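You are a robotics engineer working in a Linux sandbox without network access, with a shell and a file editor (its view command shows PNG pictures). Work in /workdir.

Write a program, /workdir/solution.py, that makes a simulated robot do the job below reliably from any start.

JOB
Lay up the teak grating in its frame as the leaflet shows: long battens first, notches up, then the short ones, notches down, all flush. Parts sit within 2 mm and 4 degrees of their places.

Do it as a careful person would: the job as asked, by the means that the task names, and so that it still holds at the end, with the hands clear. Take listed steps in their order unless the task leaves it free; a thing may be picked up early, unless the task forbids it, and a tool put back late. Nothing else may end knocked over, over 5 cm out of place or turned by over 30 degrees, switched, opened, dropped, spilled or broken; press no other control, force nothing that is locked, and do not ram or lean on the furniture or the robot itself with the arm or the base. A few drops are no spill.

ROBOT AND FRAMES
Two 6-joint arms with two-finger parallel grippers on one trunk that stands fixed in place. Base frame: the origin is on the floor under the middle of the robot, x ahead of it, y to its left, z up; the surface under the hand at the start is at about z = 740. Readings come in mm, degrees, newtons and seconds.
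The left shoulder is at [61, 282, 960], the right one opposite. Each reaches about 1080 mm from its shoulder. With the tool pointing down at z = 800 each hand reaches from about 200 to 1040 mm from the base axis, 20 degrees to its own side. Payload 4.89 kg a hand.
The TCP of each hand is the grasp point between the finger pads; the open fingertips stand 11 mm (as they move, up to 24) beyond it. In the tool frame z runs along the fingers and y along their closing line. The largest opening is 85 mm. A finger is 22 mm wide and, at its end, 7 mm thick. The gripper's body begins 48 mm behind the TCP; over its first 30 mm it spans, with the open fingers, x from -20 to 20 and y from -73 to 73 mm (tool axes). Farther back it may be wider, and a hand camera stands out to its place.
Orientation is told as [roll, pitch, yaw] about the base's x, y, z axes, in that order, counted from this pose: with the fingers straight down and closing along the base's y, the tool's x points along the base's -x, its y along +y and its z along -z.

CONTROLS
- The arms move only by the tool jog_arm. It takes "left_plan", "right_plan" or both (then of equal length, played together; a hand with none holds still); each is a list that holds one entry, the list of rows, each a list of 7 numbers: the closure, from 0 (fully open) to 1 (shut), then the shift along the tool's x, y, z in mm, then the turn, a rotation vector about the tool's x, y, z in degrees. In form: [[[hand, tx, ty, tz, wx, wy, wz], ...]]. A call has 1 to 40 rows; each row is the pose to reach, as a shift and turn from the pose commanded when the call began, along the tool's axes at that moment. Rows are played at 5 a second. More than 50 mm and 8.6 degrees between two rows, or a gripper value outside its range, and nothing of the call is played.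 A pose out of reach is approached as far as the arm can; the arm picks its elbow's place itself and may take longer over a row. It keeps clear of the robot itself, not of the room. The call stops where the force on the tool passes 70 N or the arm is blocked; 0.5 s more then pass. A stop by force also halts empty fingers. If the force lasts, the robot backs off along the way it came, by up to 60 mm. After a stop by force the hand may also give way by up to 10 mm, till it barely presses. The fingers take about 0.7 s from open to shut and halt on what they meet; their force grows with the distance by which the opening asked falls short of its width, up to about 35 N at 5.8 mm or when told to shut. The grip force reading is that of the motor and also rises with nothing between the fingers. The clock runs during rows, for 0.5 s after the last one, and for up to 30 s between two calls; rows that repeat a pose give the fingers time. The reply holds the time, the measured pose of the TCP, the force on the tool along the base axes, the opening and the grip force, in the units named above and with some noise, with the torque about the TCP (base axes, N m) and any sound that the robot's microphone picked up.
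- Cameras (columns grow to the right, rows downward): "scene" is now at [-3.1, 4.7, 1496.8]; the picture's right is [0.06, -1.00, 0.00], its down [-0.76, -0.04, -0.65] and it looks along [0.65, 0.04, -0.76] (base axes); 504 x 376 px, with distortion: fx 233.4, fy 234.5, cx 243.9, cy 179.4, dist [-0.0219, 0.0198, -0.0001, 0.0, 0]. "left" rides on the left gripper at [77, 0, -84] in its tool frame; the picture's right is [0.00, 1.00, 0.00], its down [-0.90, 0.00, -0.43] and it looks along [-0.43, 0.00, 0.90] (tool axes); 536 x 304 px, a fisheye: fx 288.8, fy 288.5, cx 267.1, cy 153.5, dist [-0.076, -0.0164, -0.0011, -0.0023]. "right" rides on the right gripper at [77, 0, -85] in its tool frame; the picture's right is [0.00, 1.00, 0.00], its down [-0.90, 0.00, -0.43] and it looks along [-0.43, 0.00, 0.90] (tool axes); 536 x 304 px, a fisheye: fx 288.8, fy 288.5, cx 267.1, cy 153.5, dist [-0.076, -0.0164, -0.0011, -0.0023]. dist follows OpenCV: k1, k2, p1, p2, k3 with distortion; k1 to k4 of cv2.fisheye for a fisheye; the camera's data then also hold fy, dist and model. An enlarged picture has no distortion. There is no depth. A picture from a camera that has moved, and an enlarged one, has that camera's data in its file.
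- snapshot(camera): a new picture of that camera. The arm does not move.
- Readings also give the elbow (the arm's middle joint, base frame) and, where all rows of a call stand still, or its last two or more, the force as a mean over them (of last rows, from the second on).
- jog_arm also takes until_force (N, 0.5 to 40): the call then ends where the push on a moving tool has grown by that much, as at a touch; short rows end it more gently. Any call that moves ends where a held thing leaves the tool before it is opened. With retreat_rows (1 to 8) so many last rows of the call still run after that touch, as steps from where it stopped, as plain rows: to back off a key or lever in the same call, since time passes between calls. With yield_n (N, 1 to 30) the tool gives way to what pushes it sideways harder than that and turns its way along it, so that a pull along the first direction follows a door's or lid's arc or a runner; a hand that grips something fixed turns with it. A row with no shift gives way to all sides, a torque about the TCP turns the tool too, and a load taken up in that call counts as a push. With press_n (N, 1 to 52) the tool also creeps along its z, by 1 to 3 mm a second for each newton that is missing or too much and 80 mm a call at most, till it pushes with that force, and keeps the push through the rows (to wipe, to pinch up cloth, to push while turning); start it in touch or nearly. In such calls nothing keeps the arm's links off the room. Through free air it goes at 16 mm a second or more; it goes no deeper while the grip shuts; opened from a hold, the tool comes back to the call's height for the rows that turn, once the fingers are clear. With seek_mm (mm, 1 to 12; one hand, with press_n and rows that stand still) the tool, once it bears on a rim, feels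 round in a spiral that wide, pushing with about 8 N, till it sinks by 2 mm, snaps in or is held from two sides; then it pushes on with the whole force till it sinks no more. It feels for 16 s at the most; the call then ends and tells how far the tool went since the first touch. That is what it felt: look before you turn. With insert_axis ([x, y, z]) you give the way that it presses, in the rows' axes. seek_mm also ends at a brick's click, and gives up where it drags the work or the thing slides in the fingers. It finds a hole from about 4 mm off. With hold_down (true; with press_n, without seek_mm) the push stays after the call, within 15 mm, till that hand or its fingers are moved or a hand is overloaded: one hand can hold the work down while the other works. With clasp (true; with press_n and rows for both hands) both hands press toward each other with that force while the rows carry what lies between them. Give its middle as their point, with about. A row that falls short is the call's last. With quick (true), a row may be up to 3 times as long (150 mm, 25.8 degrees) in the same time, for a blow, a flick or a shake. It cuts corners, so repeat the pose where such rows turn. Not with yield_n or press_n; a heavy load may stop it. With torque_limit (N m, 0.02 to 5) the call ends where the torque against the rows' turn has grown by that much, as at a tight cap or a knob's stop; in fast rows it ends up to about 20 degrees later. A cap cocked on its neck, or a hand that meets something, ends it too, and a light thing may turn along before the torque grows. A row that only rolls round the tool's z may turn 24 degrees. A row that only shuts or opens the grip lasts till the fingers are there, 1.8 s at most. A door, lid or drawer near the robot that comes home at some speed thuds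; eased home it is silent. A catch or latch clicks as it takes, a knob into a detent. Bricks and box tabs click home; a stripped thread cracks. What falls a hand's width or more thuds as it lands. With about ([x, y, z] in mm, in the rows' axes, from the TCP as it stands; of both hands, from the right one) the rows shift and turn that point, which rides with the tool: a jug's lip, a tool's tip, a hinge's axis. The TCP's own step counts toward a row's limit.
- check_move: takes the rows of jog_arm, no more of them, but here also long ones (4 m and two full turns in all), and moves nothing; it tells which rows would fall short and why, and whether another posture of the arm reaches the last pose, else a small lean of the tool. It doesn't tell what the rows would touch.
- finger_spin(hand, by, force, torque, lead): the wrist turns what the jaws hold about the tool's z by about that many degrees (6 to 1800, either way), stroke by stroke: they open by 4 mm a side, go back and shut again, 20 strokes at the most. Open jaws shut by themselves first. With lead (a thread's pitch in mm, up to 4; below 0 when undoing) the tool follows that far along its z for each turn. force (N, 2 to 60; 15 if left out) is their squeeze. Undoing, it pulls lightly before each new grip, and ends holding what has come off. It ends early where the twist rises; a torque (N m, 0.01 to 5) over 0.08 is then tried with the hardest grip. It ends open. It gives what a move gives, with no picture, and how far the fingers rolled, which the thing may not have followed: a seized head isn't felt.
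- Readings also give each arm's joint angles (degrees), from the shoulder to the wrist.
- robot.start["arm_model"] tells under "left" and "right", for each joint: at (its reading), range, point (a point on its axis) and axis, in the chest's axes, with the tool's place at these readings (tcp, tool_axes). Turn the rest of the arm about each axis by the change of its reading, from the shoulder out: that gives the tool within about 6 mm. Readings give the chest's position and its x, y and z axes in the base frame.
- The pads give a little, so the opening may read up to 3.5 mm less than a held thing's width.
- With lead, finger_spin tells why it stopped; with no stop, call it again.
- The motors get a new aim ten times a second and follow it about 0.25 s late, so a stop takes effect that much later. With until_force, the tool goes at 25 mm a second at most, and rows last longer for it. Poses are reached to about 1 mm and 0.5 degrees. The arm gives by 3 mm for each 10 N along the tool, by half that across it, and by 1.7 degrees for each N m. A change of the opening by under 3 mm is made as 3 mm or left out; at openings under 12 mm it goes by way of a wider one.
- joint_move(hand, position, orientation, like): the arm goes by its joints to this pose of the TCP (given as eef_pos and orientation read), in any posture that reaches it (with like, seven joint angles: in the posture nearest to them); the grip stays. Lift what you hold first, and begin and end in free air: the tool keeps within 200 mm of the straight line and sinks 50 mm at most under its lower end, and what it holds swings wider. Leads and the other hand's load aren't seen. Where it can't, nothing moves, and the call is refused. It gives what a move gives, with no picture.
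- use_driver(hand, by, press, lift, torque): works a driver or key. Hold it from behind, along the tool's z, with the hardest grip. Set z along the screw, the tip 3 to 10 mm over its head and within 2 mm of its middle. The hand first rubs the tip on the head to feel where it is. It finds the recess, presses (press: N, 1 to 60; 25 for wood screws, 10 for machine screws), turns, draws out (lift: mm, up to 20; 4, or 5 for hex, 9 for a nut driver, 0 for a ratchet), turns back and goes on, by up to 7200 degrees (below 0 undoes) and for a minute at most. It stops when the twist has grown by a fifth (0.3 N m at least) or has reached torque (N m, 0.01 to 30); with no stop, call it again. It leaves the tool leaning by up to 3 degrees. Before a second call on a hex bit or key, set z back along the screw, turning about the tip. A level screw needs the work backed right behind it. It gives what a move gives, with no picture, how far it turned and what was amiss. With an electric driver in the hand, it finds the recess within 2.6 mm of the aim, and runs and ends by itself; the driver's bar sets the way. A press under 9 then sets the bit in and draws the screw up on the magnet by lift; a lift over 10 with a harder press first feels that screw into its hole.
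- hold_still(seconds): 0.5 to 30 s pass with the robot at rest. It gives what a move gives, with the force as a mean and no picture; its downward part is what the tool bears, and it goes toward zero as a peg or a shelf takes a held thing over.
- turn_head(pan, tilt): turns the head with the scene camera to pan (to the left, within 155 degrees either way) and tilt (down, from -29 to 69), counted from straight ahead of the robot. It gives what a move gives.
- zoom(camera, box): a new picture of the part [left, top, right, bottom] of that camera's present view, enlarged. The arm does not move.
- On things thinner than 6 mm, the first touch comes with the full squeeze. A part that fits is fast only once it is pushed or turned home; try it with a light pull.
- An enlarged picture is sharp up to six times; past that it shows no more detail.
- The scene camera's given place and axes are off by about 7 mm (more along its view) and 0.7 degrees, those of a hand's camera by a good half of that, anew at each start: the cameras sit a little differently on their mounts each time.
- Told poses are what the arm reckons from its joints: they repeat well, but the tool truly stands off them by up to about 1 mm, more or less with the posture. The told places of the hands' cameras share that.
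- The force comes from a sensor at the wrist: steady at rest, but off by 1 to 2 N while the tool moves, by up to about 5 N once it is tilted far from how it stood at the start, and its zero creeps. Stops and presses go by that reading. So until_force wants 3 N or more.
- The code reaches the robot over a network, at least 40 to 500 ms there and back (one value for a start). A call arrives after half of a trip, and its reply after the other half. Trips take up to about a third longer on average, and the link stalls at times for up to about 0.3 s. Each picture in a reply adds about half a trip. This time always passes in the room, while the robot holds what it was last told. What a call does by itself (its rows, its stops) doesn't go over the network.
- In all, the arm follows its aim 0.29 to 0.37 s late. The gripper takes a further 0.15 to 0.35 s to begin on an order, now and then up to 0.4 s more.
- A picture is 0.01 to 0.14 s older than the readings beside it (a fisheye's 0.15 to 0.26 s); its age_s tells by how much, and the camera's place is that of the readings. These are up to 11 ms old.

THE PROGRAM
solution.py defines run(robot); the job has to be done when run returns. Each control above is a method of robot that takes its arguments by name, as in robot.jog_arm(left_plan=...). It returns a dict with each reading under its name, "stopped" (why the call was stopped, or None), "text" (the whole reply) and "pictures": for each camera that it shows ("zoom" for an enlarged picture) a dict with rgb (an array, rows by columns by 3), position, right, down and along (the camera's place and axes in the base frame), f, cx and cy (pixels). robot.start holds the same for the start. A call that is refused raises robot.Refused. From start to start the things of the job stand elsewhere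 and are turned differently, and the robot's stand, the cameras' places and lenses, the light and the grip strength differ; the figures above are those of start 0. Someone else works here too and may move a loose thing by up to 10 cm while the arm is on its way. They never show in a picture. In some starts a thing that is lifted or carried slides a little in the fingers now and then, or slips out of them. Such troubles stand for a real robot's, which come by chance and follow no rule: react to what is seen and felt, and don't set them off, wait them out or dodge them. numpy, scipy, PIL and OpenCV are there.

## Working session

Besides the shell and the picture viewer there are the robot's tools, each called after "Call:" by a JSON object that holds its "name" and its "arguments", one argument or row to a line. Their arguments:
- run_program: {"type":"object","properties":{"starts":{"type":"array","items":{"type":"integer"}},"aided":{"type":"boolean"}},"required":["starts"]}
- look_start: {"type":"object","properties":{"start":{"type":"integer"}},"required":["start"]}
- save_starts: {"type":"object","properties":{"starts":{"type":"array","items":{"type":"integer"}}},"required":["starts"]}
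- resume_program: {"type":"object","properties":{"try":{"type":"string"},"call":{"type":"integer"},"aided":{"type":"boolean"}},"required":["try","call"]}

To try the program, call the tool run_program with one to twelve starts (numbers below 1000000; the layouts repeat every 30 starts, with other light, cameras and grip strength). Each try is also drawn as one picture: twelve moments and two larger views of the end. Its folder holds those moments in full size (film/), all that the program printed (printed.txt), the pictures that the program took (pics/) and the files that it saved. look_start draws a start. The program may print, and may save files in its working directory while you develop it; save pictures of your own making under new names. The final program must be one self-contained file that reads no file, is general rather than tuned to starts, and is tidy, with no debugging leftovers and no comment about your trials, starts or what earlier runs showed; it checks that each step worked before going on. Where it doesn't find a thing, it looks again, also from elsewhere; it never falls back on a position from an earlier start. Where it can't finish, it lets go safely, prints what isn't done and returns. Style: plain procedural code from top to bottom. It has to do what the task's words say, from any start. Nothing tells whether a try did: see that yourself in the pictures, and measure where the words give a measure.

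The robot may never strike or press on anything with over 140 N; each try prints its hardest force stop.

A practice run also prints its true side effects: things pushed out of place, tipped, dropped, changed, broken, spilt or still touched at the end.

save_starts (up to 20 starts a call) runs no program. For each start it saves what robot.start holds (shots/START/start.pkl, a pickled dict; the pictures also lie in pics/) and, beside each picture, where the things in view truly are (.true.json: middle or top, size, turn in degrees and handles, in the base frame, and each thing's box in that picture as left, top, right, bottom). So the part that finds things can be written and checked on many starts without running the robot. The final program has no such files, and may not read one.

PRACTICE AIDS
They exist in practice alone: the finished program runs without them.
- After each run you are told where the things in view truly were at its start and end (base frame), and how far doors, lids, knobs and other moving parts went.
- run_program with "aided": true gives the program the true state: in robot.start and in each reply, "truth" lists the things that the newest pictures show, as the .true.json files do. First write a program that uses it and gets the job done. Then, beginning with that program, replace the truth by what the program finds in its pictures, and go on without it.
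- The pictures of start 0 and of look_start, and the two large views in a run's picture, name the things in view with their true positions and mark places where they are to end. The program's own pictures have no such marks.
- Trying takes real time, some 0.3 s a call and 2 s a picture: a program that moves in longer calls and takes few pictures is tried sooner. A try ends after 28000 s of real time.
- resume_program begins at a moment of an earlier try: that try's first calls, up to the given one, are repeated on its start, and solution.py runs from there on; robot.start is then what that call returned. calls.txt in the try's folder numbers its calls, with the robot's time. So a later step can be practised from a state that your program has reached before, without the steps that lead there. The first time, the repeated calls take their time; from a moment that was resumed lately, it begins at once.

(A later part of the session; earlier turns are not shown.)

```bash
cd /workdir; python3 -c "
import pickle,json,cv2,numpy as np
ims=[]
for s in range(30):
    d=pickle.load(open(f'shots/{s}/start.pkl','rb'))
    t=json.load(open(f'shots/{s}/pics/000_scene.true.json'))['things']
    print('---',s,d['left_eef_pos'],d['right_eef_pos'],d['left_orientation'],d['right_orientation'],d['head pan, tilt'],d['chest position'],d['pictures']['scene']['position'],d['pictures']['scene']['rgb'].shape,d['pictures']['left']['rgb'].shape,d['pictures']['left']['model'],d['pictures']['left']['f'])
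    for x in t: print('   ',x['name'],x['centre'],x['size'],x['yaw'],x['tilt'], {k:v for k,v in x.items() if k not in ('name','centre','size','yaw','tilt','foot_top_z','box')} or '')
" > layouts.txt; head -c 29000 layouts.txt
```

```text
--- 0 [560.6, 288.9, 1016.9] [653.5, -228.1, 993.8] [-0.1, 0.0, -0.1] [0.0, 0.0, -0.1] [3.2, 49.3] [0.1, 0.1, 960.1] [  -3.1    4.7 1496.8] (376, 504, 3) (304, 536, 3) fisheye 288.8
    grating frame [655.0, 100.0, 754.0] [276.0, 236.0, 22.0] -90.0 0 
    long batten [499.0, 426.0, 748.0] [248.0, 16.0, 16.0] -101.0 0 
    long batten [624.0, 402.0, 748.0] [248.0, 16.0, 16.0] -100.0 0 
    long batten [736.0, 454.0, 748.0] [248.0, 16.0, 16.0] -85.0 0 
    long batten [787.0, 421.0, 748.0] [248.0, 16.0, 16.0] 87.0 0 
    short batten [657.0, -97.0, 748.0] [208.0, 16.0, 16.0] -6.0 0 
    short batten [721.0, -161.0, 748.0] [208.0, 16.0, 16.0] 7.0 0 
    short batten [678.0, -216.0, 748.0] [208.0, 16.0, 16.0] 0.0 0 
    short batten [642.0, -303.0, 748.0] [208.0, 16.0, 16.0] -146.0 0 
    short batten [661.0, -434.0, 748.0] [208.0, 16.0, 16.0] 168.0 0 
    leaflet [957.0, -231.0, 873.0] [420.0, 193.0, 265.0] -90.0 0 
    leaflet [921.0, 400.0, 873.0] [420.0, 193.0, 265.0] 90.0 0 
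--- 1 [575.0, 297.5, 1051.9] [618.4, -218.7, 1008.5] [0.0, 0.0, 0.0] [0.0, 0.0, 0.0] [-3.5, 51.6] [0.1, 0.1, 960.0] [  -5.7   -4.9 1493.5] (376, 504, 3) (304, 536, 3) fisheye 288.8
    grating frame [611.0, -1.0, 754.0] [276.0, 236.0, 22.0] -90.0 0 
    long batten [492.0, 303.0, 748.0] [248.0, 16.0, 16.0] -73.0 0 
    long batten [583.0, 356.0, 748.0] [248.0, 16.0, 16.0] -99.0 0 
    long batten [641.0, 364.0, 748.0] [248.0, 16.0, 16.0] -90.0 0 
    long batten [710.0, 334.0, 748.0] [248.0, 16.0, 16.0] -104.0 0 
    short batten [554.0, -181.0, 748.0] [208.0, 16.0, 16.0] -7.0 0 
    short batten [532.0, -243.0, 748.0] [208.0, 16.0, 16.0] 172.0 0 
    short batten [667.0, -307.0, 748.0] [208.0, 16.0, 16.0] -6.0 0 
    short batten [599.0, -384.0, 748.0] [208.0, 16.0, 16.0] 7.0 0 
    short batten [600.0, -496.0, 748.0] [208.0, 16.0, 16.0] 17.0 0 
    leaflet [895.0, -359.0, 873.0] [420.0, 193.0, 265.0] -89.0 0 
    leaflet [871.0, 300.0, 873.0] [420.0, 193.0, 265.0] 90.0 0 
--- 2 [527.7, 189.5, 1067.8] [580.4, -312.0, 1076.8] [0.0, 0.1, 0.0] [0.0, 0.0, 0.0] [-4.1, 49.3] [-0.1, -0.1, 960.1] [  -3.2   -6.  1496.8] (376, 504, 3) (304, 536, 3) fisheye 288.8
    grating frame [625.0, -21.0, 754.0] [276.0, 236.0, 22.0] 94.0 0 
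    long batten [538.0, 300.0, 748.0] [248.0, 16.0, 16.0] -109.0 0 
    long batten [647.0, 314.0, 748.0] [248.0, 16.0, 16.0] -87.0 0 
    long batten [695.0, 305.0, 748.0] [248.0, 16.0, 16.0] -93.0 0 
    long batten [744.0, 305.0, 748.0] [248.0, 16.0, 16.0] -94.0 0 
    short batten [608.0, -201.0, 748.0] [208.0, 16.0, 16.0] -3.0 0 
    short batten [725.0, -279.0, 748.0] [208.0, 16.0, 16.0] 2.0 0 
    short batten [661.0, -328.0, 748.0] [208.0, 16.0, 16.0] -4.0 0 
    short batten [727.0, -384.0, 748.0] [208.0, 16.0, 16.0] 6.0 0 
    short batten [706.0, -516.0, 748.0] [208.0, 16.0, 16.0] -120.0 0 
    leaflet [954.0, -363.0, 873.0] [420.0, 193.0, 265.0] -90.0 0 
--- 3 [509.6, 328.7, 1051.2] [548.6, -115.7, 991.4] [0.0, 0.0, 0.0] [0.0, 0.0, -0.1] [9.0, 52.7] [-0.1, 0.0, 960.0] [  -7.6   12.5 1492.1] (376, 504, 3) (304, 536, 3) fisheye 288.8
    grating frame [605.0, 150.0, 754.0] [276.0, 236.0, 22.0] -90.0 0 
    long batten [482.0, 519.0, 748.0] [248.0, 16.0, 16.0] -91.0 0 
    long batten [575.0, 515.0, 748.0] [248.0, 16.0, 16.0] -104.0 0 
    long batten [655.0, 462.0, 748.0] [248.0, 16.0, 16.0] -89.0 0 
    long batten [713.0, 507.0, 748.0] [248.0, 16.0, 16.0] -88.0 0 
    short batten [534.0, -46.0, 748.0] [208.0, 16.0, 16.0] -5.0 0 
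    short batten [596.0, -122.0, 748.0] [208.0, 16.0, 16.0] 4.0 0 
    short batten [656.0, -162.0, 748.0] [208.0, 16.0, 16.0] 1.0 0 
    short batten [661.0, -229.0, 748.0] [208.0, 16.0, 16.0] 10.0 0 
    short batten [557.0, -342.0, 748.0] [208.0, 16.0, 16.0] 1.0 0 
    leaflet [885.0, -219.0, 873.0] [420.0, 193.0, 265.0] -91.0 0 
--- 4 [579.3, 311.7, 1045.6] [586.6, -164.8, 1052.9] [0.0, 0.0, -0.1] [0.0, 0.0, 0.0] [2.3, 55.7] [0.0, -0.1, 960.0] [ -10.2    3.  1488. ] (376, 504, 3) (304, 536, 3) fisheye 288.8
    grating frame [511.0, 47.0, 754.0] [276.0, 236.0, 22.0] -88.0 0 
    long batten [360.0, 355.0, 748.0] [248.0, 16.0, 16.0] -75.0 0 
    long batten [467.0, 380.0, 748.0] [248.0, 16.0, 16.0] -79.0 0 
    long batten [537.0, 378.0, 748.0] [248.0, 16.0, 16.0] -86.0 0 
    long batten [604.0, 359.0, 748.0] [248.0, 16.0, 16.0] -79.0 0 
    short batten [546.0, -155.0, 748.0] [208.0, 16.0, 16.0] -1.0 0 
    short batten [543.0, -226.0, 748.0] [208.0, 16.0, 16.0] 1.0 0 
    short batten [553.0, -262.0, 748.0] [208.0, 16.0, 16.0] 2.0 0 
    short batten [453.0, -320.0, 748.0] [208.0, 16.0, 16.0] -4.0 0 
    short batten [598.0, -453.0, 748.0] [208.0, 16.0, 16.0] -84.0 0 
    leaflet [771.0, 350.0, 873.0] [420.0, 193.0, 265.0] 90.0 0 
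    leaflet [791.0, -264.0, 873.0] [420.0, 193.0, 265.0] -88.0 0 
    winch handle [925.0, 361.0, 797.0] [184.0, 30.0, 103.0] 90.0 0 
--- 5 [513.5, 386.1, 1053.9] [646.2, -147.5, 989.5] [0.0, 0.0, -0.1] [0.0, 0.0, -0.1] [6.5, 49.7] [-0.0, -0.1, 960.0] [  -4.     9.4 1496.2] (376, 504, 3) (304, 536, 3) fisheye 288.8
    grating frame [637.0, 162.0, 754.0] [276.0, 236.0, 22.0] 176.0 0 
    long batten [583.0, 522.0, 748.0] [248.0, 16.0, 16.0] -93.0 0 
    long batten [630.0, 495.0, 748.0] [248.0, 16.0, 16.0] -95.0 0 
    long batten [683.0, 456.0, 748.0] [248.0, 16.0, 16.0] -89.0 0 
    long batten [777.0, 558.0, 748.0] [248.0, 16.0, 16.0] 82.0 0 
    short batten [585.0, -54.0, 748.0] [208.0, 16.0, 16.0] -9.0 0 
    short batten [597.0, -112.0, 748.0] [208.0, 16.0, 16.0] 4.0 0 
    short batten [626.0, -163.0, 748.0] [208.0, 16.0, 16.0] -1.0 0 
    short batten [671.0, -210.0, 748.0] [208.0, 16.0, 16.0] 4.0 0 
    short batten [646.0, -342.0, 748.0] [208.0, 16.0, 16.0] 127.0 0 
    leaflet [922.0, -233.0, 873.0] [420.0, 193.0, 265.0] -83.0 0 
--- 6 [585.9, 310.5, 1015.8] [583.0, -195.0, 1083.7] [-0.1, 0.0, 0.0] [0.0, 0.0, -0.1] [-2.1, 52.0] [0.1, 0.1, 960.2] [  -6.   -3. 1493.] (376, 504, 3) (304, 536, 3) fisheye 288.8
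    grating frame [607.0, 29.0, 754.0] [276.0, 236.0, 22.0] 93.0 0 
    long batten [518.0, 412.0, 748.0] [248.0, 16.0, 16.0] 85.0 0 
    long batten [584.0, 354.0, 748.0] [248.0, 16.0, 16.0] -95.0 0 
    long batten [648.0, 390.0, 748.0] [248.0, 16.0, 16.0] -94.0 0 
    long batten [726.0, 406.0, 748.0] [248.0, 16.0, 16.0] -87.0 0 
    short batten [549.0, -149.0, 748.0] [208.0, 16.0, 16.0] 1.0 0 
    short batten [541.0, -207.0, 748.0] [208.0, 16.0, 16.0] -4.0 0 
    short batten [590.0, -249.0, 748.0] [208.0, 16.0, 16.0] 1.0 0 
    short batten [605.0, -320.0, 748.0] [208.0, 16.0, 16.0] 1.0 0 
    short batten [565.0, -448.0, 748.0] [208.0, 16.0, 16.0] -108.0 0 
    leaflet [871.0, 350.0, 873.0] [420.0, 193.0, 265.0] 90.0 0 
    leaflet [858.0, -269.0, 873.0] [420.0, 193.0, 265.0] -92.0 0 
--- 7 [647.5, 225.9, 1008.7] [605.2, -250.0, 1045.9] [0.0, 0.0, -0.1] [0.0, 0.0, 0.0] [-3.1, 48.0] [0.1, -0.0, 960.1] [  -1.9   -4.6 1498.8] (376, 504, 3) (304, 536, 3) fisheye 288.8
    grating frame [705.0, -50.0, 754.0] [276.0, 236.0, 22.0] -90.0 0 
    long batten [580.0, 293.0, 748.0] [248.0, 16.0, 16.0] -71.0 0 
    long batten [686.0, 291.0, 748.0] [248.0, 16.0, 16.0] -91.0 0 
    long batten [737.0, 336.0, 748.0] [248.0, 16.0, 16.0] -94.0 0 
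    long batten [812.0, 370.0, 748.0] [248.0, 16.0, 16.0] -86.0 0 
    short batten [764.0, -273.0, 748.0] [208.0, 16.0, 16.0] -2.0 0 
    short batten [719.0, -326.0, 748.0] [208.0, 16.0, 16.0] -2.0 0 
    short batten [714.0, -366.0, 748.0] [208.0, 16.0, 16.0] 3.0 0 
    short batten [683.0, -443.0, 748.0] [208.0, 16.0, 16.0] -15.0 0 
    short batten [728.0, -512.0, 748.0] [208.0, 16.0, 16.0] 178.0 0 
    leaflet [971.0, 250.0, 873.0] [420.0, 193.0, 265.0] 90.0 0 
--- 8 [523.7, 283.6, 1025.3] [637.3, -198.1, 1005.5] [0.0, 0.0, 0.0] [0.0, 0.0, 0.0] [-0.9, 47.1] [0.2, -0.0, 960.0] [-9.0000e-01 -1.3000e+00  1.5001e+03] (376, 504, 3) (304, 536, 3) fisheye 288.8
    grating frame [705.0, 50.0, 754.0] [276.0, 236.0, 22.0] -90.0 0 
    long batten [564.0, 362.0, 748.0] [248.0, 16.0, 16.0] -89.0 0 
    long batten [653.0, 405.0, 748.0] [248.0, 16.0, 16.0] -92.0 0 
    long batten [711.0, 369.0, 748.0] [248.0, 16.0, 16.0] -95.0 0 
    long batten [787.0, 356.0, 748.0] [248.0, 16.0, 16.0] -90.0 0 
    short batten [660.0, -136.0, 748.0] [208.0, 16.0, 16.0] 3.0 0 
    short batten [738.0, -200.0, 748.0] [208.0, 16.0, 16.0] -6.0 0 
    short batten [741.0, -280.0, 748.0] [208.0, 16.0, 16.0] -177.0 0 
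    short batten [731.0, -327.0, 748.0] [208.0, 16.0, 16.0] 6.0 0 
    short batten [789.0, -456.0, 748.0] [208.0, 16.0, 16.0] -58.0 0 
    leaflet [982.0, -279.0, 873.0] [420.0, 193.0, 265.0] -92.0 0 
--- 9 [598.4, 379.0, 1026.6] [573.4, -224.7, 1050.8] [0.0, 0.0, -0.1] [0.0, 0.0, 0.0] [0.2, 49.1] [0.0, 0.1, 959.9] [-2.8000e+00  3.0000e-01  1.4972e+03] (376, 504, 3) (304, 536, 3) fisheye 288.8
    grating frame [505.0, 50.0, 754.0] [276.0, 236.0, 22.0] -90.0 0 
    long batten [400.0, 448.0, 748.0] [248.0, 16.0, 16.0] -111.0 0 
    long batten [498.0, 350.0, 748.0] [248.0, 16.0, 16.0] -93.0 0 
    long batten [561.0, 386.0, 748.0] [248.0, 16.0, 16.0] -78.0 0 
    long batten [634.0, 408.0, 748.0] [248.0, 16.0, 16.0] 96.0 0 
    short batten [455.0, -153.0, 748.0] [208.0, 16.0, 16.0] 2.0 0 
    short batten [513.0, -225.0, 748.0] [208.0, 16.0, 16.0] 176.0 0 
    short batten [529.0, -268.0, 748.0] [208.0, 16.0, 16.0] 3.0 0 
    short batten [508.0, -324.0, 748.0] [208.0, 16.0, 16.0] -3.0 0 
    short batten [467.0, -455.0, 748.0] [208.0, 16.0, 16.0] -67.0 0 
    leaflet [771.0, 350.0, 873.0] [420.0, 193.0, 265.0] 90.0 0 
    leaflet [769.0, -313.0, 873.0] [420.0, 193.0, 265.0] -92.0 0 
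    winch handle [925.0, 361.0, 797.0] [184.0, 30.0, 103.0] 90.0 0 
    handle rest [925.0, 360.0, 754.0] [200.0, 50.0, 28.0] 90.0 0 
--- 10 [532.4, 174.8, 1039.1] [666.8, -288.6, 1076.6] [0.0, 0.0, -0.1] [0.0, 0.0, 0.1] [-12.2, 44.3] [0.0, -0.1, 960.0] [-3.0000e-01 -1.8500e+01  1.5043e+03] (376, 504, 3) (304, 536, 3) fisheye 288.8
    grating frame [550.0, -36.0, 754.0] [276.0, 236.0, 22.0] -94.0 0 
    long batten [473.0, 277.0, 748.0] [248.0, 16.0, 16.0] -91.0 0 
    long batten [541.0, 284.0, 748.0] [248.0, 16.0, 16.0] -92.0 0 
    long batten [591.0, 264.0, 748.0] [248.0, 16.0, 16.0] -92.0 0 
    long batten [651.0, 321.0, 748.0] [248.0, 16.0, 16.0] 86.0 0 
    short batten [595.0, -255.0, 748.0] [208.0, 16.0, 16.0] -3.0 0 
    short batten [502.0, -322.0, 748.0] [208.0, 16.0, 16.0] 175.0 0 
    short batten [588.0, -380.0, 748.0] [208.0, 16.0, 16.0] 3.0 0 
    short batten [567.0, -417.0, 748.0] [208.0, 16.0, 16.0] 0.0 0 
    short batten [595.0, -510.0, 748.0] [208.0, 16.0, 16.0] 9.0 0 
    leaflet [813.0, -365.0, 873.0] [420.0, 193.0, 265.0] -90.0 0 
    leaflet [821.0, 250.0, 873.0] [420.0, 193.0, 265.0] 90.0 0 
--- 11 [576.4, 312.7, 1021.2] [536.2, -163.8, 995.3] [0.0, 0.0, -0.1] [0.0, 0.0, 0.0] [3.1, 52.3] [0.0, 0.0, 959.9] [  -6.3    4.4 1492.6] (376, 504, 3) (304, 536, 3) fisheye 288.8
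    grating frame [568.0, 108.0, 754.0] [276.0, 236.0, 22.0] 85.0 0 
    long batten [531.0, 429.0, 748.0] [248.0, 16.0, 16.0] 90.0 0 
    long batten [579.0, 418.0, 748.0] [248.0, 16.0, 16.0] -96.0 0 
    long batten [658.0, 437.0, 748.0] [248.0, 16.0, 16.0] -91.0 0 
    long batten [732.0, 406.0, 748.0] [248.0, 16.0, 16.0] -86.0 0 
    short batten [521.0, -120.0, 748.0] [208.0, 16.0, 16.0] -176.0 0 
    short batten [606.0, -164.0, 748.0] [208.0, 16.0, 16.0] -1.0 0 
    short batten [638.0, -206.0, 748.0] [208.0, 16.0, 16.0] 3.0 0 
    short batten [528.0, -271.0, 748.0] [208.0, 16.0, 16.0] 5.0 0 
    short batten [683.0, -381.0, 748.0] [208.0, 16.0, 16.0] -88.0 0 
    leaflet [871.0, 400.0, 873.0] [420.0, 193.0, 265.0] 90.0 0 
    leaflet [884.0, -249.0, 873.0] [420.0, 193.0, 265.0] -86.0 0 
--- 12 [537.1, 280.4, 1002.8] [666.1, -303.0, 1073.5] [0.0, 0.0, -0.1] [0.0, 0.0, -0.1] [-2.6, 44.1] [0.1, 0.1, 960.1] [   1.8   -4.  1504.6] (376, 504, 3) (304, 536, 3) fisheye 288.8
    grating frame [655.0, 0.0, 754.0] [276.0, 236.0, 22.0] -90.0 0 
    long batten [535.0, 418.0, 748.0] [248.0, 16.0, 16.0] 68.0 0 
    long batten [634.0, 343.0, 748.0] [248.0, 16.0, 16.0] -81.0 0 
    long batten [747.0, 367.0, 748.0] [248.0, 16.0, 16.0] -89.0 0 
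    long batten [794.0, 338.0, 748.0] [248.0, 16.0, 16.0] -88.0 0 
    short batten [599.0, -196.0, 748.0] [208.0, 16.0, 16.0] -4.0 0 
    short batten [658.0, -267.0, 748.0] [208.0, 16.0, 16.0] -1.0 0 
    short batten [716.0, -313.0, 748.0] [208.0, 16.0, 16.0] 174.0 0 
    short batten [705.0, -385.0, 748.0] [208.0, 16.0, 16.0] -12.0 0 
    short batten [626.0, -510.0, 748.0] [208.0, 16.0, 16.0] -44.0 0 
    leaflet [944.0, -382.0, 873.0] [420.0, 193.0, 265.0] -92.0 0 
    leaflet [921.0, 300.0, 873.0] [420.0, 193.0, 265.0] 90.0 0 
--- 13 [554.5, 261.6, 996.2] [523.3, -201.1, 1046.6] [0.0, -0.1, 0.0] [0.0, 0.0, 0.0] [1.8, 50.8] [0.0, 0.2, 959.8] [  -4.7    2.5 1494.7] (376, 504, 3) (304, 536, 3) fisheye 288.8
    grating frame [605.0, 50.0, 754.0] [276.0, 236.0, 22.0] -90.0 0 
    long batten [504.0, 392.0, 748.0] [248.0, 16.0, 16.0] -92.0 0 
    long batten [565.0, 388.0, 748.0] [248.0, 16.0, 16.0] -91.0 0 
    long batten [625.0, 373.0, 748.0] [248.0, 16.0, 16.0] -98.0 0 
    long batten [733.0, 367.0, 748.0] [248.0, 16.0, 16.0] -85.0 0 
    short batten [762.0, -112.0, 748.0] [208.0, 16.0, 16.0] -93.0 0 
    short batten [551.0, -158.0, 748.0] [208.0, 16.0, 16.0] 4.0 0 
    short batten [648.0, -247.0, 748.0] [208.0, 16.0, 16.0] 2.0 0 
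    short batten [678.0, -348.0, 748.0] [208.0, 16.0, 16.0] -6.0 0 
    short batten [568.0, -456.0, 748.0] [208.0, 16.0, 16.0] -171.0 0 
    leaflet [871.0, 350.0, 873.0] [420.0, 193.0, 265.0] 90.0 0 
    leaflet [902.0, -301.0, 873.0] [420.0, 193.0, 265.0] -91.0 0 
--- 14 [545.2, 275.2, 1048.5] [608.3, -149.5, 1074.3] [-0.1, 0.1, -0.1] [0.0, 0.0, 0.0] [-0.9, 54.1] [-0.1, -0.0, 960.1] [-8.2000e+00 -1.3000e+00  1.4902e+03] (376, 504, 3) (304, 536, 3) fisheye 288.8
    grating frame [508.0, 75.0, 754.0] [276.0, 236.0, 22.0] 88.0 0 
    long batten [458.0, 377.0, 748.0] [248.0, 16.0, 16.0] 75.0 0 
    long batten [539.0, 401.0, 748.0] [248.0, 16.0, 16.0] -98.0 0 
    long batten [601.0, 365.0, 748.0] [248.0, 16.0, 16.0] -85.0 0 
    long batten [683.0, 357.0, 748.0] [248.0, 16.0, 16.0] -95.0 0 
    short batten [487.0, -154.0, 748.0] [208.0, 16.0, 16.0] 10.0 0 
    short batten [507.0, -218.0, 748.0] [208.0, 16.0, 16.0] 0.0 0 
    short batten [516.0, -292.0, 748.0] [208.0, 16.0, 16.0] 2.0 0 
    short batten [654.0, -380.0, 748.0] [208.0, 16.0, 16.0] 91.0 0 
    short batten [529.0, -457.0, 748.0] [208.0, 16.0, 16.0] -149.0 0 
    leaflet [824.0, -327.0, 873.0] [420.0, 193.0, 265.0] -93.0 0 
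    leaflet [821.0, 350.0, 873.0] [420.0, 193.0, 265.0] 90.0 0 
--- 15 [512.9, 226.3, 1092.1] [656.7, -278.3, 1087.2] [0.0, 0.0, -0.1] [0.0, 0.0, 0.0] [0.2, 48.4] [0.2, 0.0, 960.1] [-2.2000e+00  2.0000e-01  1.4982e+03] (376, 504, 3) (304, 536, 3) fisheye 288.8
    grating frame [705.0, 22.0, 754.0] [276.0, 236.0, 22.0] 99.0 0 
    long batten [586.0, 397.0, 748.0] [248.0, 16.0, 16.0] 70.0 0 
    long batten [675.0, 335.0, 748.0] [248.0, 16.0, 16.0] -94.0 0 
    long batten [752.0, 351.0, 748.0] [248.0, 16.0, 16.0] -95.0 0 
    long batten [824.0, 329.0, 748.0] [248.0, 16.0, 16.0] -101.0 0 
    short batten [663.0, -213.0, 748.0] [208.0, 16.0, 16.0] 0.0 0 
    short batten [744.0, -261.0, 748.0] [208.0, 16.0, 16.0] 1.0 0 
    short batten [609.0, -320.0, 748.0] [208.0, 16.0, 16.0] 8.0 0 
    short batten [720.0, -369.0, 748.0] [208.0, 16.0, 16.0] 1.0 0 
    short batten [777.0, -487.0, 748.0] [208.0, 16.0, 16.0] 54.0 0 
    leaflet [968.0, -367.0, 873.0] [420.0, 193.0, 265.0] -92.0 0 
--- 16 [532.1, 379.9, 1062.1] [586.8, -118.8, 1014.1] [0.0, 0.1, -0.1] [0.3, 0.1, -0.1] [5.1, 53.9] [-0.2, 0.0, 960.1] [  -7.2    7.  1489.1] (376, 504, 3) (304, 536, 3) fisheye 288.8
    grating frame [543.0, 129.0, 754.0] [276.0, 236.0, 22.0] 0.0 0 
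    long batten [458.0, 465.0, 748.0] [248.0, 16.0, 16.0] 82.0 0 
    long batten [513.0, 406.0, 748.0] [248.0, 16.0, 16.0] -89.0 0 
    long batten [587.0, 409.0, 748.0] [248.0, 16.0, 16.0] -92.0 0 
    long batten [657.0, 534.0, 748.0] [248.0, 16.0, 16.0] -105.0 0 
    short batten [473.0, -83.0, 748.0] [208.0, 16.0, 16.0] -6.0 0 
    short batten [584.0, -169.0, 748.0] [208.0, 16.0, 16.0] -1.0 0 
    short batten [484.0, -220.0, 748.0] [208.0, 16.0, 16.0] -172.0 0 
    short batten [533.0, -272.0, 748.0] [208.0, 16.0, 16.0] 2.0 0 
    short batten [534.0, -390.0, 748.0] [208.0, 16.0, 16.0] -132.0 0 
    leaflet [829.0, -226.0, 873.0] [420.0, 193.0, 265.0] -98.0 0 
    leaflet [821.0, 400.0, 873.0] [420.0, 193.0, 265.0] 90.0 0 
--- 17 [505.4, 321.1, 1039.1] [552.5, -93.8, 1048.2] [0.0, 0.0, 0.0] [0.0, 0.0, -0.2] [3.0, 55.0] [-0.1, -0.1, 960.1] [  -9.3    4.  1489. ] (376, 504, 3) (304, 536, 3) fisheye 288.8
    grating frame [555.0, 100.0, 754.0] [276.0, 236.0, 22.0] -90.0 0 
    long batten [450.0, 438.0, 748.0] [248.0, 16.0, 16.0] -101.0 0 
    long batten [542.0, 424.0, 748.0] [248.0, 16.0, 16.0] -99.0 0 
    long batten [597.0, 459.0, 748.0] [248.0, 16.0, 16.0] -92.0 0 
    long batten [670.0, 414.0, 748.0] [248.0, 16.0, 16.0] -99.0 0 
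    short batten [570.0, -91.0, 748.0] [208.0, 16.0, 16.0] -1.0 0 
    short batten [576.0, -163.0, 748.0] [208.0, 16.0, 16.0] -4.0 0 
    short batten [548.0, -219.0, 748.0] [208.0, 16.0, 16.0] 0.0 0 
    short batten [481.0, -288.0, 748.0] [208.0, 16.0, 16.0] 0.0 0 
    short batten [602.0, -396.0, 748.0] [208.0, 16.0, 16.0] 49.0 0 
    leaflet [823.0, -288.0, 873.0] [420.0, 193.0, 265.0] -93.0 0 
    leaflet [821.0, 400.0, 873.0] [420.0, 193.0, 265.0] 90.0 0 
--- 18 [609.8, 249.1, 1039.3] [541.3, -145.2, 1053.3] [0.0, 0.0, -0.1] [0.0, 0.0, -0.1] [-0.7, 48.6] [-0.1, -0.1, 960.0] [-2.3000e+00 -1.0000e+00  1.4979e+03] (376, 504, 3) (304, 536, 3) fisheye 288.8
    grating frame [713.0, 49.0, 754.0] [276.0, 236.0, 22.0] -90.0 0 
    long batten [592.0, 413.0, 748.0] [248.0, 16.0, 16.0] -70.0 0 
    long batten [670.0, 401.0, 748.0] [248.0, 16.0, 16.0] -92.0 0 
    long batten [757.0, 387.0, 748.0] [248.0, 16.0, 16.0] -95.0 0 
    long batten [833.0, 360.0, 748.0] [248.0, 16.0, 16.0] -97.0 0 
    short batten [658.0, -151.0, 748.0] [208.0, 16.0, 16.0] 172.0 0 
    short batten [734.0, -208.0, 748.0] [208.0, 16.0, 16.0] -174.0 0 
    short batten [724.0, -264.0, 748.0] [208.0, 16.0, 16.0] -6.0 0 
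    short batten [686.0, -326.0, 748.0] [208.0, 16.0, 16.0] -11.0 0 
    short batten [697.0, -480.0, 748.0] [208.0, 16.0, 16.0] -12.0 0 
    leaflet [971.0, 350.0, 873.0] [420.0, 193.0, 265.0] 90.0 0 
--- 19 [685.1, 370.0, 1039.4] [530.0, -183.3, 1063.9] [0.0, 0.0, 0.0] [0.0, 0.0, 0.0] [0.4, 51.9] [-0.0, -0.1, 960.1] [-5.8000e+00  6.0000e-01  1.4932e+03] (376, 504, 3) (304, 536, 3) fisheye 288.8
    grating frame [569.0, 44.0, 754.0] [276.0, 236.0, 22.0] -98.0 0 
    long batten [515.0, 404.0, 748.0] [248.0, 16.0, 16.0] -102.0 0 
    long batten [585.0, 351.0, 748.0] [248.0, 16.0, 16.0] -85.0 0 
    long batten [671.0, 360.0, 748.0] [248.0, 16.0, 16.0] -89.0 0 
    long batten [729.0, 388.0, 748.0] [248.0, 16.0, 16.0] -97.0 0 
    short batten [606.0, -155.0, 748.0] [208.0, 16.0, 16.0] 4.0 0 
    short batten [553.0, -211.0, 748.0] [208.0, 16.0, 16.0] 1.0 0 
    short batten [658.0, -259.0, 748.0] [208.0, 16.0, 16.0] -5.0 0 
    short batten [528.0, -330.0, 748.0] [208.0, 16.0, 16.0] 17.0 0 
    short batten [565.0, -449.0, 748.0] [208.0, 16.0, 16.0] -2.0 0 
    leaflet [871.0, 350.0, 873.0] [420.0, 193.0, 265.0] 90.0 0 
    leaflet [887.0, -315.0, 873.0] [420.0, 193.0, 265.0] -88.0 0 
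--- 20 [571.7, 198.4, 999.9] [630.4, -290.3, 1083.3] [0.0, 0.0, 0.0] [0.0, 0.0, 0.0] [-3.3, 53.3] [0.0, -0.1, 960.0] [  -7.5   -4.6 1491.3] (376, 504, 3) (304, 536, 3) fisheye 288.8
    grating frame [605.0, 0.0, 754.0] [276.0, 236.0, 22.0] -90.0 0 
    long batten [469.0, 367.0, 748.0] [248.0, 16.0, 16.0] -105.0 0 
    long batten [562.0, 324.0, 748.0] [248.0, 16.0, 16.0] -95.0 0 
    long batten [664.0, 319.0, 748.0] [248.0, 16.0, 16.0] 91.0 0 
    long batten [745.0, 349.0, 748.0] [248.0, 16.0, 16.0] -92.0 0 
    short batten [616.0, -214.0, 748.0] [208.0, 16.0, 16.0] 8.0 0 
    short batten [672.0, -282.0, 748.0] [208.0, 16.0, 16.0] 1.0 0 
    short batten [642.0, -321.0, 748.0] [208.0, 16.0, 16.0] 3.0 0 
    short batten [607.0, -364.0, 748.0] [208.0, 16.0, 16.0] -1.0 0 
    short batten [609.0, -472.0, 748.0] [208.0, 16.0, 16.0] -38.0 0 
    leaflet [871.0, 300.0, 873.0] [420.0, 193.0, 265.0] 90.0 0 
    leaflet [897.0, -348.0, 873.0] [420.0, 193.0, 265.0] -89.0 0 
--- 21 [660.5, 219.1, 1055.8] [654.3, -343.0, 1085.3] [0.0, 0.0, 0.0] [0.0, 0.0, 0.0] [-3.9, 53.3] [-0.1, 0.2, 960.0] [  -7.4   -5.3 1491.3] (376, 504, 3) (304, 536, 3) fisheye 288.8
    grating frame [605.0, 0.0, 754.0] [276.0, 236.0, 22.0] -90.0 0 
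    long batten [485.0, 302.0, 748.0] [248.0, 16.0, 16.0] -106.0 0 
    long batten [580.0, 343.0, 748.0] [248.0, 16.0, 16.0] 85.0 0 
    long batten [666.0, 350.0, 748.0] [248.0, 16.0, 16.0] -87.0 0 
    long batten [728.0, 360.0, 748.0] [248.0, 16.0, 16.0] -98.0 0 
    short batten [547.0, -209.0, 748.0] [208.0, 16.0, 16.0] -7.0 0 
    short batten [522.0, -260.0, 748.0] [208.0, 16.0, 16.0] -3.0 0 
    short batten [620.0, -336.0, 748.0] [208.0, 16.0, 16.0] -2.0 0 
    short batten [576.0, -426.0, 748.0] [208.0, 16.0, 16.0] 164.0 0 
    short batten [643.0, -527.0, 748.0] [208.0, 16.0, 16.0] -20.0 0 
    leaflet [871.0, 300.0, 873.0] [420.0, 193.0, 265.0] 90.0 0 
    leaflet [885.0, -367.0, 873.0] [420.0, 193.0, 265.0] -92.0 0 
--- 22 [524.6, 353.1, 1036.9] [548.6, -114.1, 1068.2] [0.0, 0.0, 0.0] [0.0, -0.1, 0.0] [1.9, 47.0] [-0.3, -0.0, 960.1] [-8.0000e-01  2.8000e+00  1.5002e+03] (376, 504, 3) (304, 536, 3) fisheye 288.8
    grating frame [705.0, 100.0, 754.0] [276.0, 236.0, 22.0] -90.0 0 
    long batten [601.0, 411.0, 748.0] [248.0, 16.0, 16.0] -99.0 0 
    long batten [674.0, 449.0, 748.0] [248.0, 16.0, 16.0] -82.0 0 
    long batten [751.0, 426.0, 748.0] [248.0, 16.0, 16.0] -93.0 0 
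    long batten [817.0, 454.0, 748.0] [248.0, 16.0, 16.0] -86.0 0 
    short batten [752.0, -105.0, 748.0] [208.0, 16.0, 16.0] -172.0 0 
    short batten [680.0, -164.0, 748.0] [208.0, 16.0, 16.0] 2.0 0 
    short batten [766.0, -213.0, 748.0] [208.0, 16.0, 16.0] 6.0 0 
    short batten [708.0, -277.0, 748.0] [208.0, 16.0, 16.0] 0.0 0 
    short batten [654.0, -399.0, 748.0] [208.0, 16.0, 16.0] 128.0 0 
--- 23 [703.6, 384.4, 1023.1] [667.1, -183.4, 992.9] [0.0, 0.0, -0.1] [0.0, 0.0, 0.0] [6.6, 53.8] [-0.0, 0.2, 960.0] [  -4.6    9.5 1485.2] (376, 504, 3) (304, 536, 3) fisheye 288.8
    grating frame [547.0, 111.0, 754.0] [276.0, 236.0, 22.0] -169.0 0 
    long batten [473.0, 504.0, 748.0] [248.0, 16.0, 16.0] 79.0 0 
    long batten [545.0, 405.0, 748.0] [248.0, 16.0, 16.0] -91.0 0 
    long batten [588.0, 403.0, 748.0] [248.0, 16.0, 16.0] 89.0 0 
    long batten [657.0, 492.0, 748.0] [248.0, 16.0, 16.0] 99.0 0 
    short batten [558.0, -119.0, 748.0] [208.0, 16.0, 16.0] -175.0 0 
    short batten [574.0, -163.0, 748.0] [208.0, 16.0, 16.0] -1.0 0 
    short batten [497.0, -214.0, 748.0] [208.0, 16.0, 16.0] 2.0 0 
    short batten [552.0, -278.0, 748.0] [208.0, 16.0, 16.0] -173.0 0 
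    short batten [548.0, -365.0, 748.0] [208.0, 16.0, 16.0] -23.0 0 
    leaflet [821.0, 400.0, 873.0] [420.0, 193.0, 265.0] 90.0 0 
    leaflet [832.0, -243.0, 873.0] [420.0, 193.0, 265.0] -91.0 0 
    winch handle [975.0, 411.0, 797.0] [184.0, 30.0, 103.0] 90.0 0 
    handle rest [975.0, 410.0, 754.0] [200.0, 50.0, 28.0] 90.0 0 
    thrust washer [992.0, -167.0, 763.0] [43.0, 43.0, 5.0] 90.0 0 
    top ring [995.0, -75.0, 765.0] [58.0, 58.0, 8.0] 90.0 0 
--- 24 [517.0, 466.9, 1000.0] [621.4, -138.4, 1029.7] [0.0, 0.0, -0.1] [0.0, 0.1, -0.1] [8.4, 40.9] [0.0, 0.0, 959.9] [   3.5   13.3 1509.6] (376, 504, 3) (304, 536, 3) fisheye 288.8
    grating frame [605.0, 150.0, 754.0] [276.0, 236.0, 22.0] -90.0 0 
    long batten [500.0, 581.0, 748.0] [248.0, 16.0, 16.0] 104.0 0 
    long batten [591.0, 462.0, 748.0] [248.0, 16.0, 16.0] -89.0 0 
    long batten [661.0, 507.0, 748.0] [248.0, 16.0, 16.0] -94.0 0 
    long batten [721.0, 496.0, 748.0] [248.0, 16.0, 16.0] -97.0 0 
    short batten [654.0, -46.0, 748.0] [208.0, 16.0, 16.0] 2.0 0 
    short batten [639.0, -84.0, 748.0] [208.0, 16.0, 16.0] 0.0 0 
    short batten [594.0, -124.0, 748.0] [208.0, 16.0, 16.0] 4.0 0 
    short batten [617.0, -212.0, 748.0] [208.0, 16.0, 16.0] 168.0 0 
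    short batten [584.0, -361.0, 748.0] [208.0, 16.0, 16.0] -153.0 0 
    leaflet [886.0, -181.0, 873.0] [420.0, 193.0, 265.0] -93.0 0 
    leaflet [871.0, 450.0, 873.0] [420.0, 193.0, 265.0] 90.0 0 
--- 25 [544.9, 292.6, 1001.9] [548.7, -114.2, 1090.7] [0.0, 0.0, 0.0] [0.1, -0.1, -0.1] [3.9, 48.7] [0.0, -0.0, 960.0] [  -2.7    5.7 1497.7] (376, 504, 3) (304, 536, 3) fisheye 288.8
    grating frame [655.0, 50.0, 754.0] [276.0, 236.0, 22.0] -90.0 0 
    long batten [576.0, 392.0, 748.0] [248.0, 16.0, 16.0] -96.0 0 
    long batten [638.0, 376.0, 748.0] [248.0, 16.0, 16.0] -92.0 0 
    long batten [697.0, 485.0, 748.0] [248.0, 16.0, 16.0] -86.0 0 
    long batten [760.0, 494.0, 748.0] [248.0, 16.0, 16.0] 89.0 0 
    short batten [717.0, -151.0, 748.0] [208.0, 16.0, 16.0] -173.0 0 
    short batten [721.0, -197.0, 748.0] [208.0, 16.0, 16.0] 1.0 0 
    short batten [675.0, -246.0, 748.0] [208.0, 16.0, 16.0] 5.0 0 
    short batten [641.0, -333.0, 748.0] [208.0, 16.0, 16.0] 0.0 0 
    short batten [712.0, -422.0, 748.0] [208.0, 16.0, 16.0] 12.0 0 
    leaflet [921.0, 350.0, 873.0] [420.0, 193.0, 265.0] 90.0 0 
--- 26 [627.0, 253.1, 1026.5] [540.3, -149.9, 1045.4] [0.0, 0.0, 0.0] [0.0, 0.0, -0.1] [2.0, 54.0] [0.0, -0.1, 960.1] [  -8.     2.6 1490.3] (376, 504, 3) (304, 536, 3) fisheye 288.8
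    grating frame [555.0, 50.0, 754.0] [276.0, 236.0, 22.0] -90.0 0 
    long batten [443.0, 368.0, 748.0] [248.0, 16.0, 16.0] 61.0 0 
    long batten [553.0, 335.0, 748.0] [248.0, 16.0, 16.0] 96.0 0 
    long batten [618.0, 401.0, 748.0] [248.0, 16.0, 16.0] -89.0 0 
    long batten [670.0, 362.0, 748.0] [248.0, 16.0, 16.0] -98.0 0 
    short batten [589.0, -170.0, 748.0] [208.0, 16.0, 16.0] 2.0 0 
    short batten [544.0, -219.0, 748.0] [208.0, 16.0, 16.0] -2.0 0 
    short batten [563.0, -278.0, 748.0] [208.0, 16.0, 16.0] 2.0 0 
    short batten [616.0, -324.0, 748.0] [208.0, 16.0, 16.0] 176.0 0 
    short batten [510.0, -453.0, 748.0] [208.0, 16.0, 16.0] 140.0 0 
    leaflet [821.0, 350.0, 873.0] [420.0, 193.0, 265.0] 90.0 0 
    leaflet [842.0, -295.0, 873.0] [420.0, 193.0, 265.0] -91.0 0 
--- 27 [586.6, 409.5, 996.7] [620.4, -77.4, 1011.5] [0.0, 0.0, 0.0] [0.0, 0.0, 0.0] [6.7, 49.1] [0.2, 0.1, 960.0] [  -3.4    9.7 1497.2] (376, 504, 3) (304, 536, 3) fisheye 288.8
    grating frame [649.0, 151.0, 754.0] [276.0, 236.0, 22.0] -91.0 0 
    long batten [513.0, 449.0, 748.0] [248.0, 16.0, 16.0] -89.0 0 
    long batten [626.0, 458.0, 748.0] [248.0, 16.0, 16.0] -96.0 0 
    long batten [695.0, 464.0, 748.0] [248.0, 16.0, 16.0] -89.0 0 
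    long batten [773.0, 476.0, 748.0] [248.0, 16.0, 16.0] -86.0 0 
    short batten [721.0, -55.0, 748.0] [208.0, 16.0, 16.0] 5.0 0 
    short batten [711.0, -124.0, 748.0] [208.0, 16.0, 16.0] -179.0 0 
    short batten [660.0, -169.0, 748.0] [208.0, 16.0, 16.0] -174.0 0 
    short batten [672.0, -243.0, 748.0] [208.0, 16.0, 16.0] -4.0 0 
    short batten [690.0, -348.0, 748.0] [208.0, 16.0, 16.0] -14.0 0 
    leaflet [921.0, 450.0, 873.0] [420.0, 193.0, 265.0] 90.0 0 
    leaflet [945.0, -225.0, 873.0] [420.0, 193.0, 265.0] -89.0 0 
--- 28 [686.4, 329.3, 986.0] [600.4, -320.0, 1036.8] [0.0, 0.0, -0.1] [0.0, 0.0, -0.1] [-4.4, 47.1] [0.2, -0.1, 959.9] [   2.2   -6.7 1496.7] (376, 504, 3) (304, 536, 3) fisheye 288.8
    grating frame [705.0, 0.0, 754.0] [276.0, 236.0, 22.0] -90.0 0 
    long batten [600.0, 324.0, 748.0] [248.0, 16.0, 16.0] -66.0 0 
    long batten [705.0, 312.0, 748.0] [248.0, 16.0, 16.0] -87.0 0 
    long batten [760.0, 325.0, 748.0] [248.0, 16.0, 16.0] -92.0 0 
    long batten [809.0, 338.0, 748.0] [248.0, 16.0, 16.0] -85.0 0 
    short batten [621.0, -191.0, 748.0] [208.0, 16.0, 16.0] 0.0 0 
    short batten [692.0, -247.0, 748.0] [208.0, 16.0, 16.0] -174.0 0 
    short batten [747.0, -321.0, 748.0] [208.0, 16.0, 16.0] -6.0 0 
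    short batten [656.0, -398.0, 748.0] [208.0, 16.0, 16.0] 5.0 0 
    short batten [677.0, -519.0, 748.0] [208.0, 16.0, 16.0] 27.0 0 
    leaflet [971.0, 300.0, 873.0] [420.0, 193.0, 265.0] 90.0 0 
--- 29 [515.9, 367.1, 1069.2] [607.5, -110.2, 1060.3] [-0.1, 0.0, 0.0] [0.0, 0.1, -0.1] [6.6, 50.1] [0.1, 0.0, 959.9] [  -4.3    9.5 1495.8] (376, 504, 3) (304, 536, 3) fisheye 288.8
    grating frame [657.0, 151.0, 754.0] [276.0, 236.0, 22.0] -89.0 0 
    long batten [579.0, 456.0, 748.0] [248.0, 16.0, 16.0] -94.0 0 
    long batten [644.0, 485.0, 748.0] [248.0, 16.0, 16.0] -97.0 0 
    long batten [698.0, 512.0, 748.0] [248.0, 1
```

```bash
cd /workdir; mkdir -p view; python3 -c "
import pickle,json,cv2,numpy as np
for g in range(3):
    ims=[]
    for s in range(g*10,g*10+10):
        d=pickle.load(open(f'shots/{s}/start.pkl','rb'))
        im=d['pictures']['scene']['rgb'][40:260,60:440,::-1].copy()
        im=cv2.resize(im,None,fx=1.6,fy=1.6,interpolation=cv2.INTER_CUBIC)
        cv2.putText(im,str(s),(5,20),0,0.7,(0,255,255),2)
        ims.append(im)
    ims+= [ims[0]*0]*2
    cv2.imwrite(f'view/scenes{g}.png',np.vstack([np.hstack(ims[i:i+3]) for i in range(0,12,3)]))
"
```

```text
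(no output)
```

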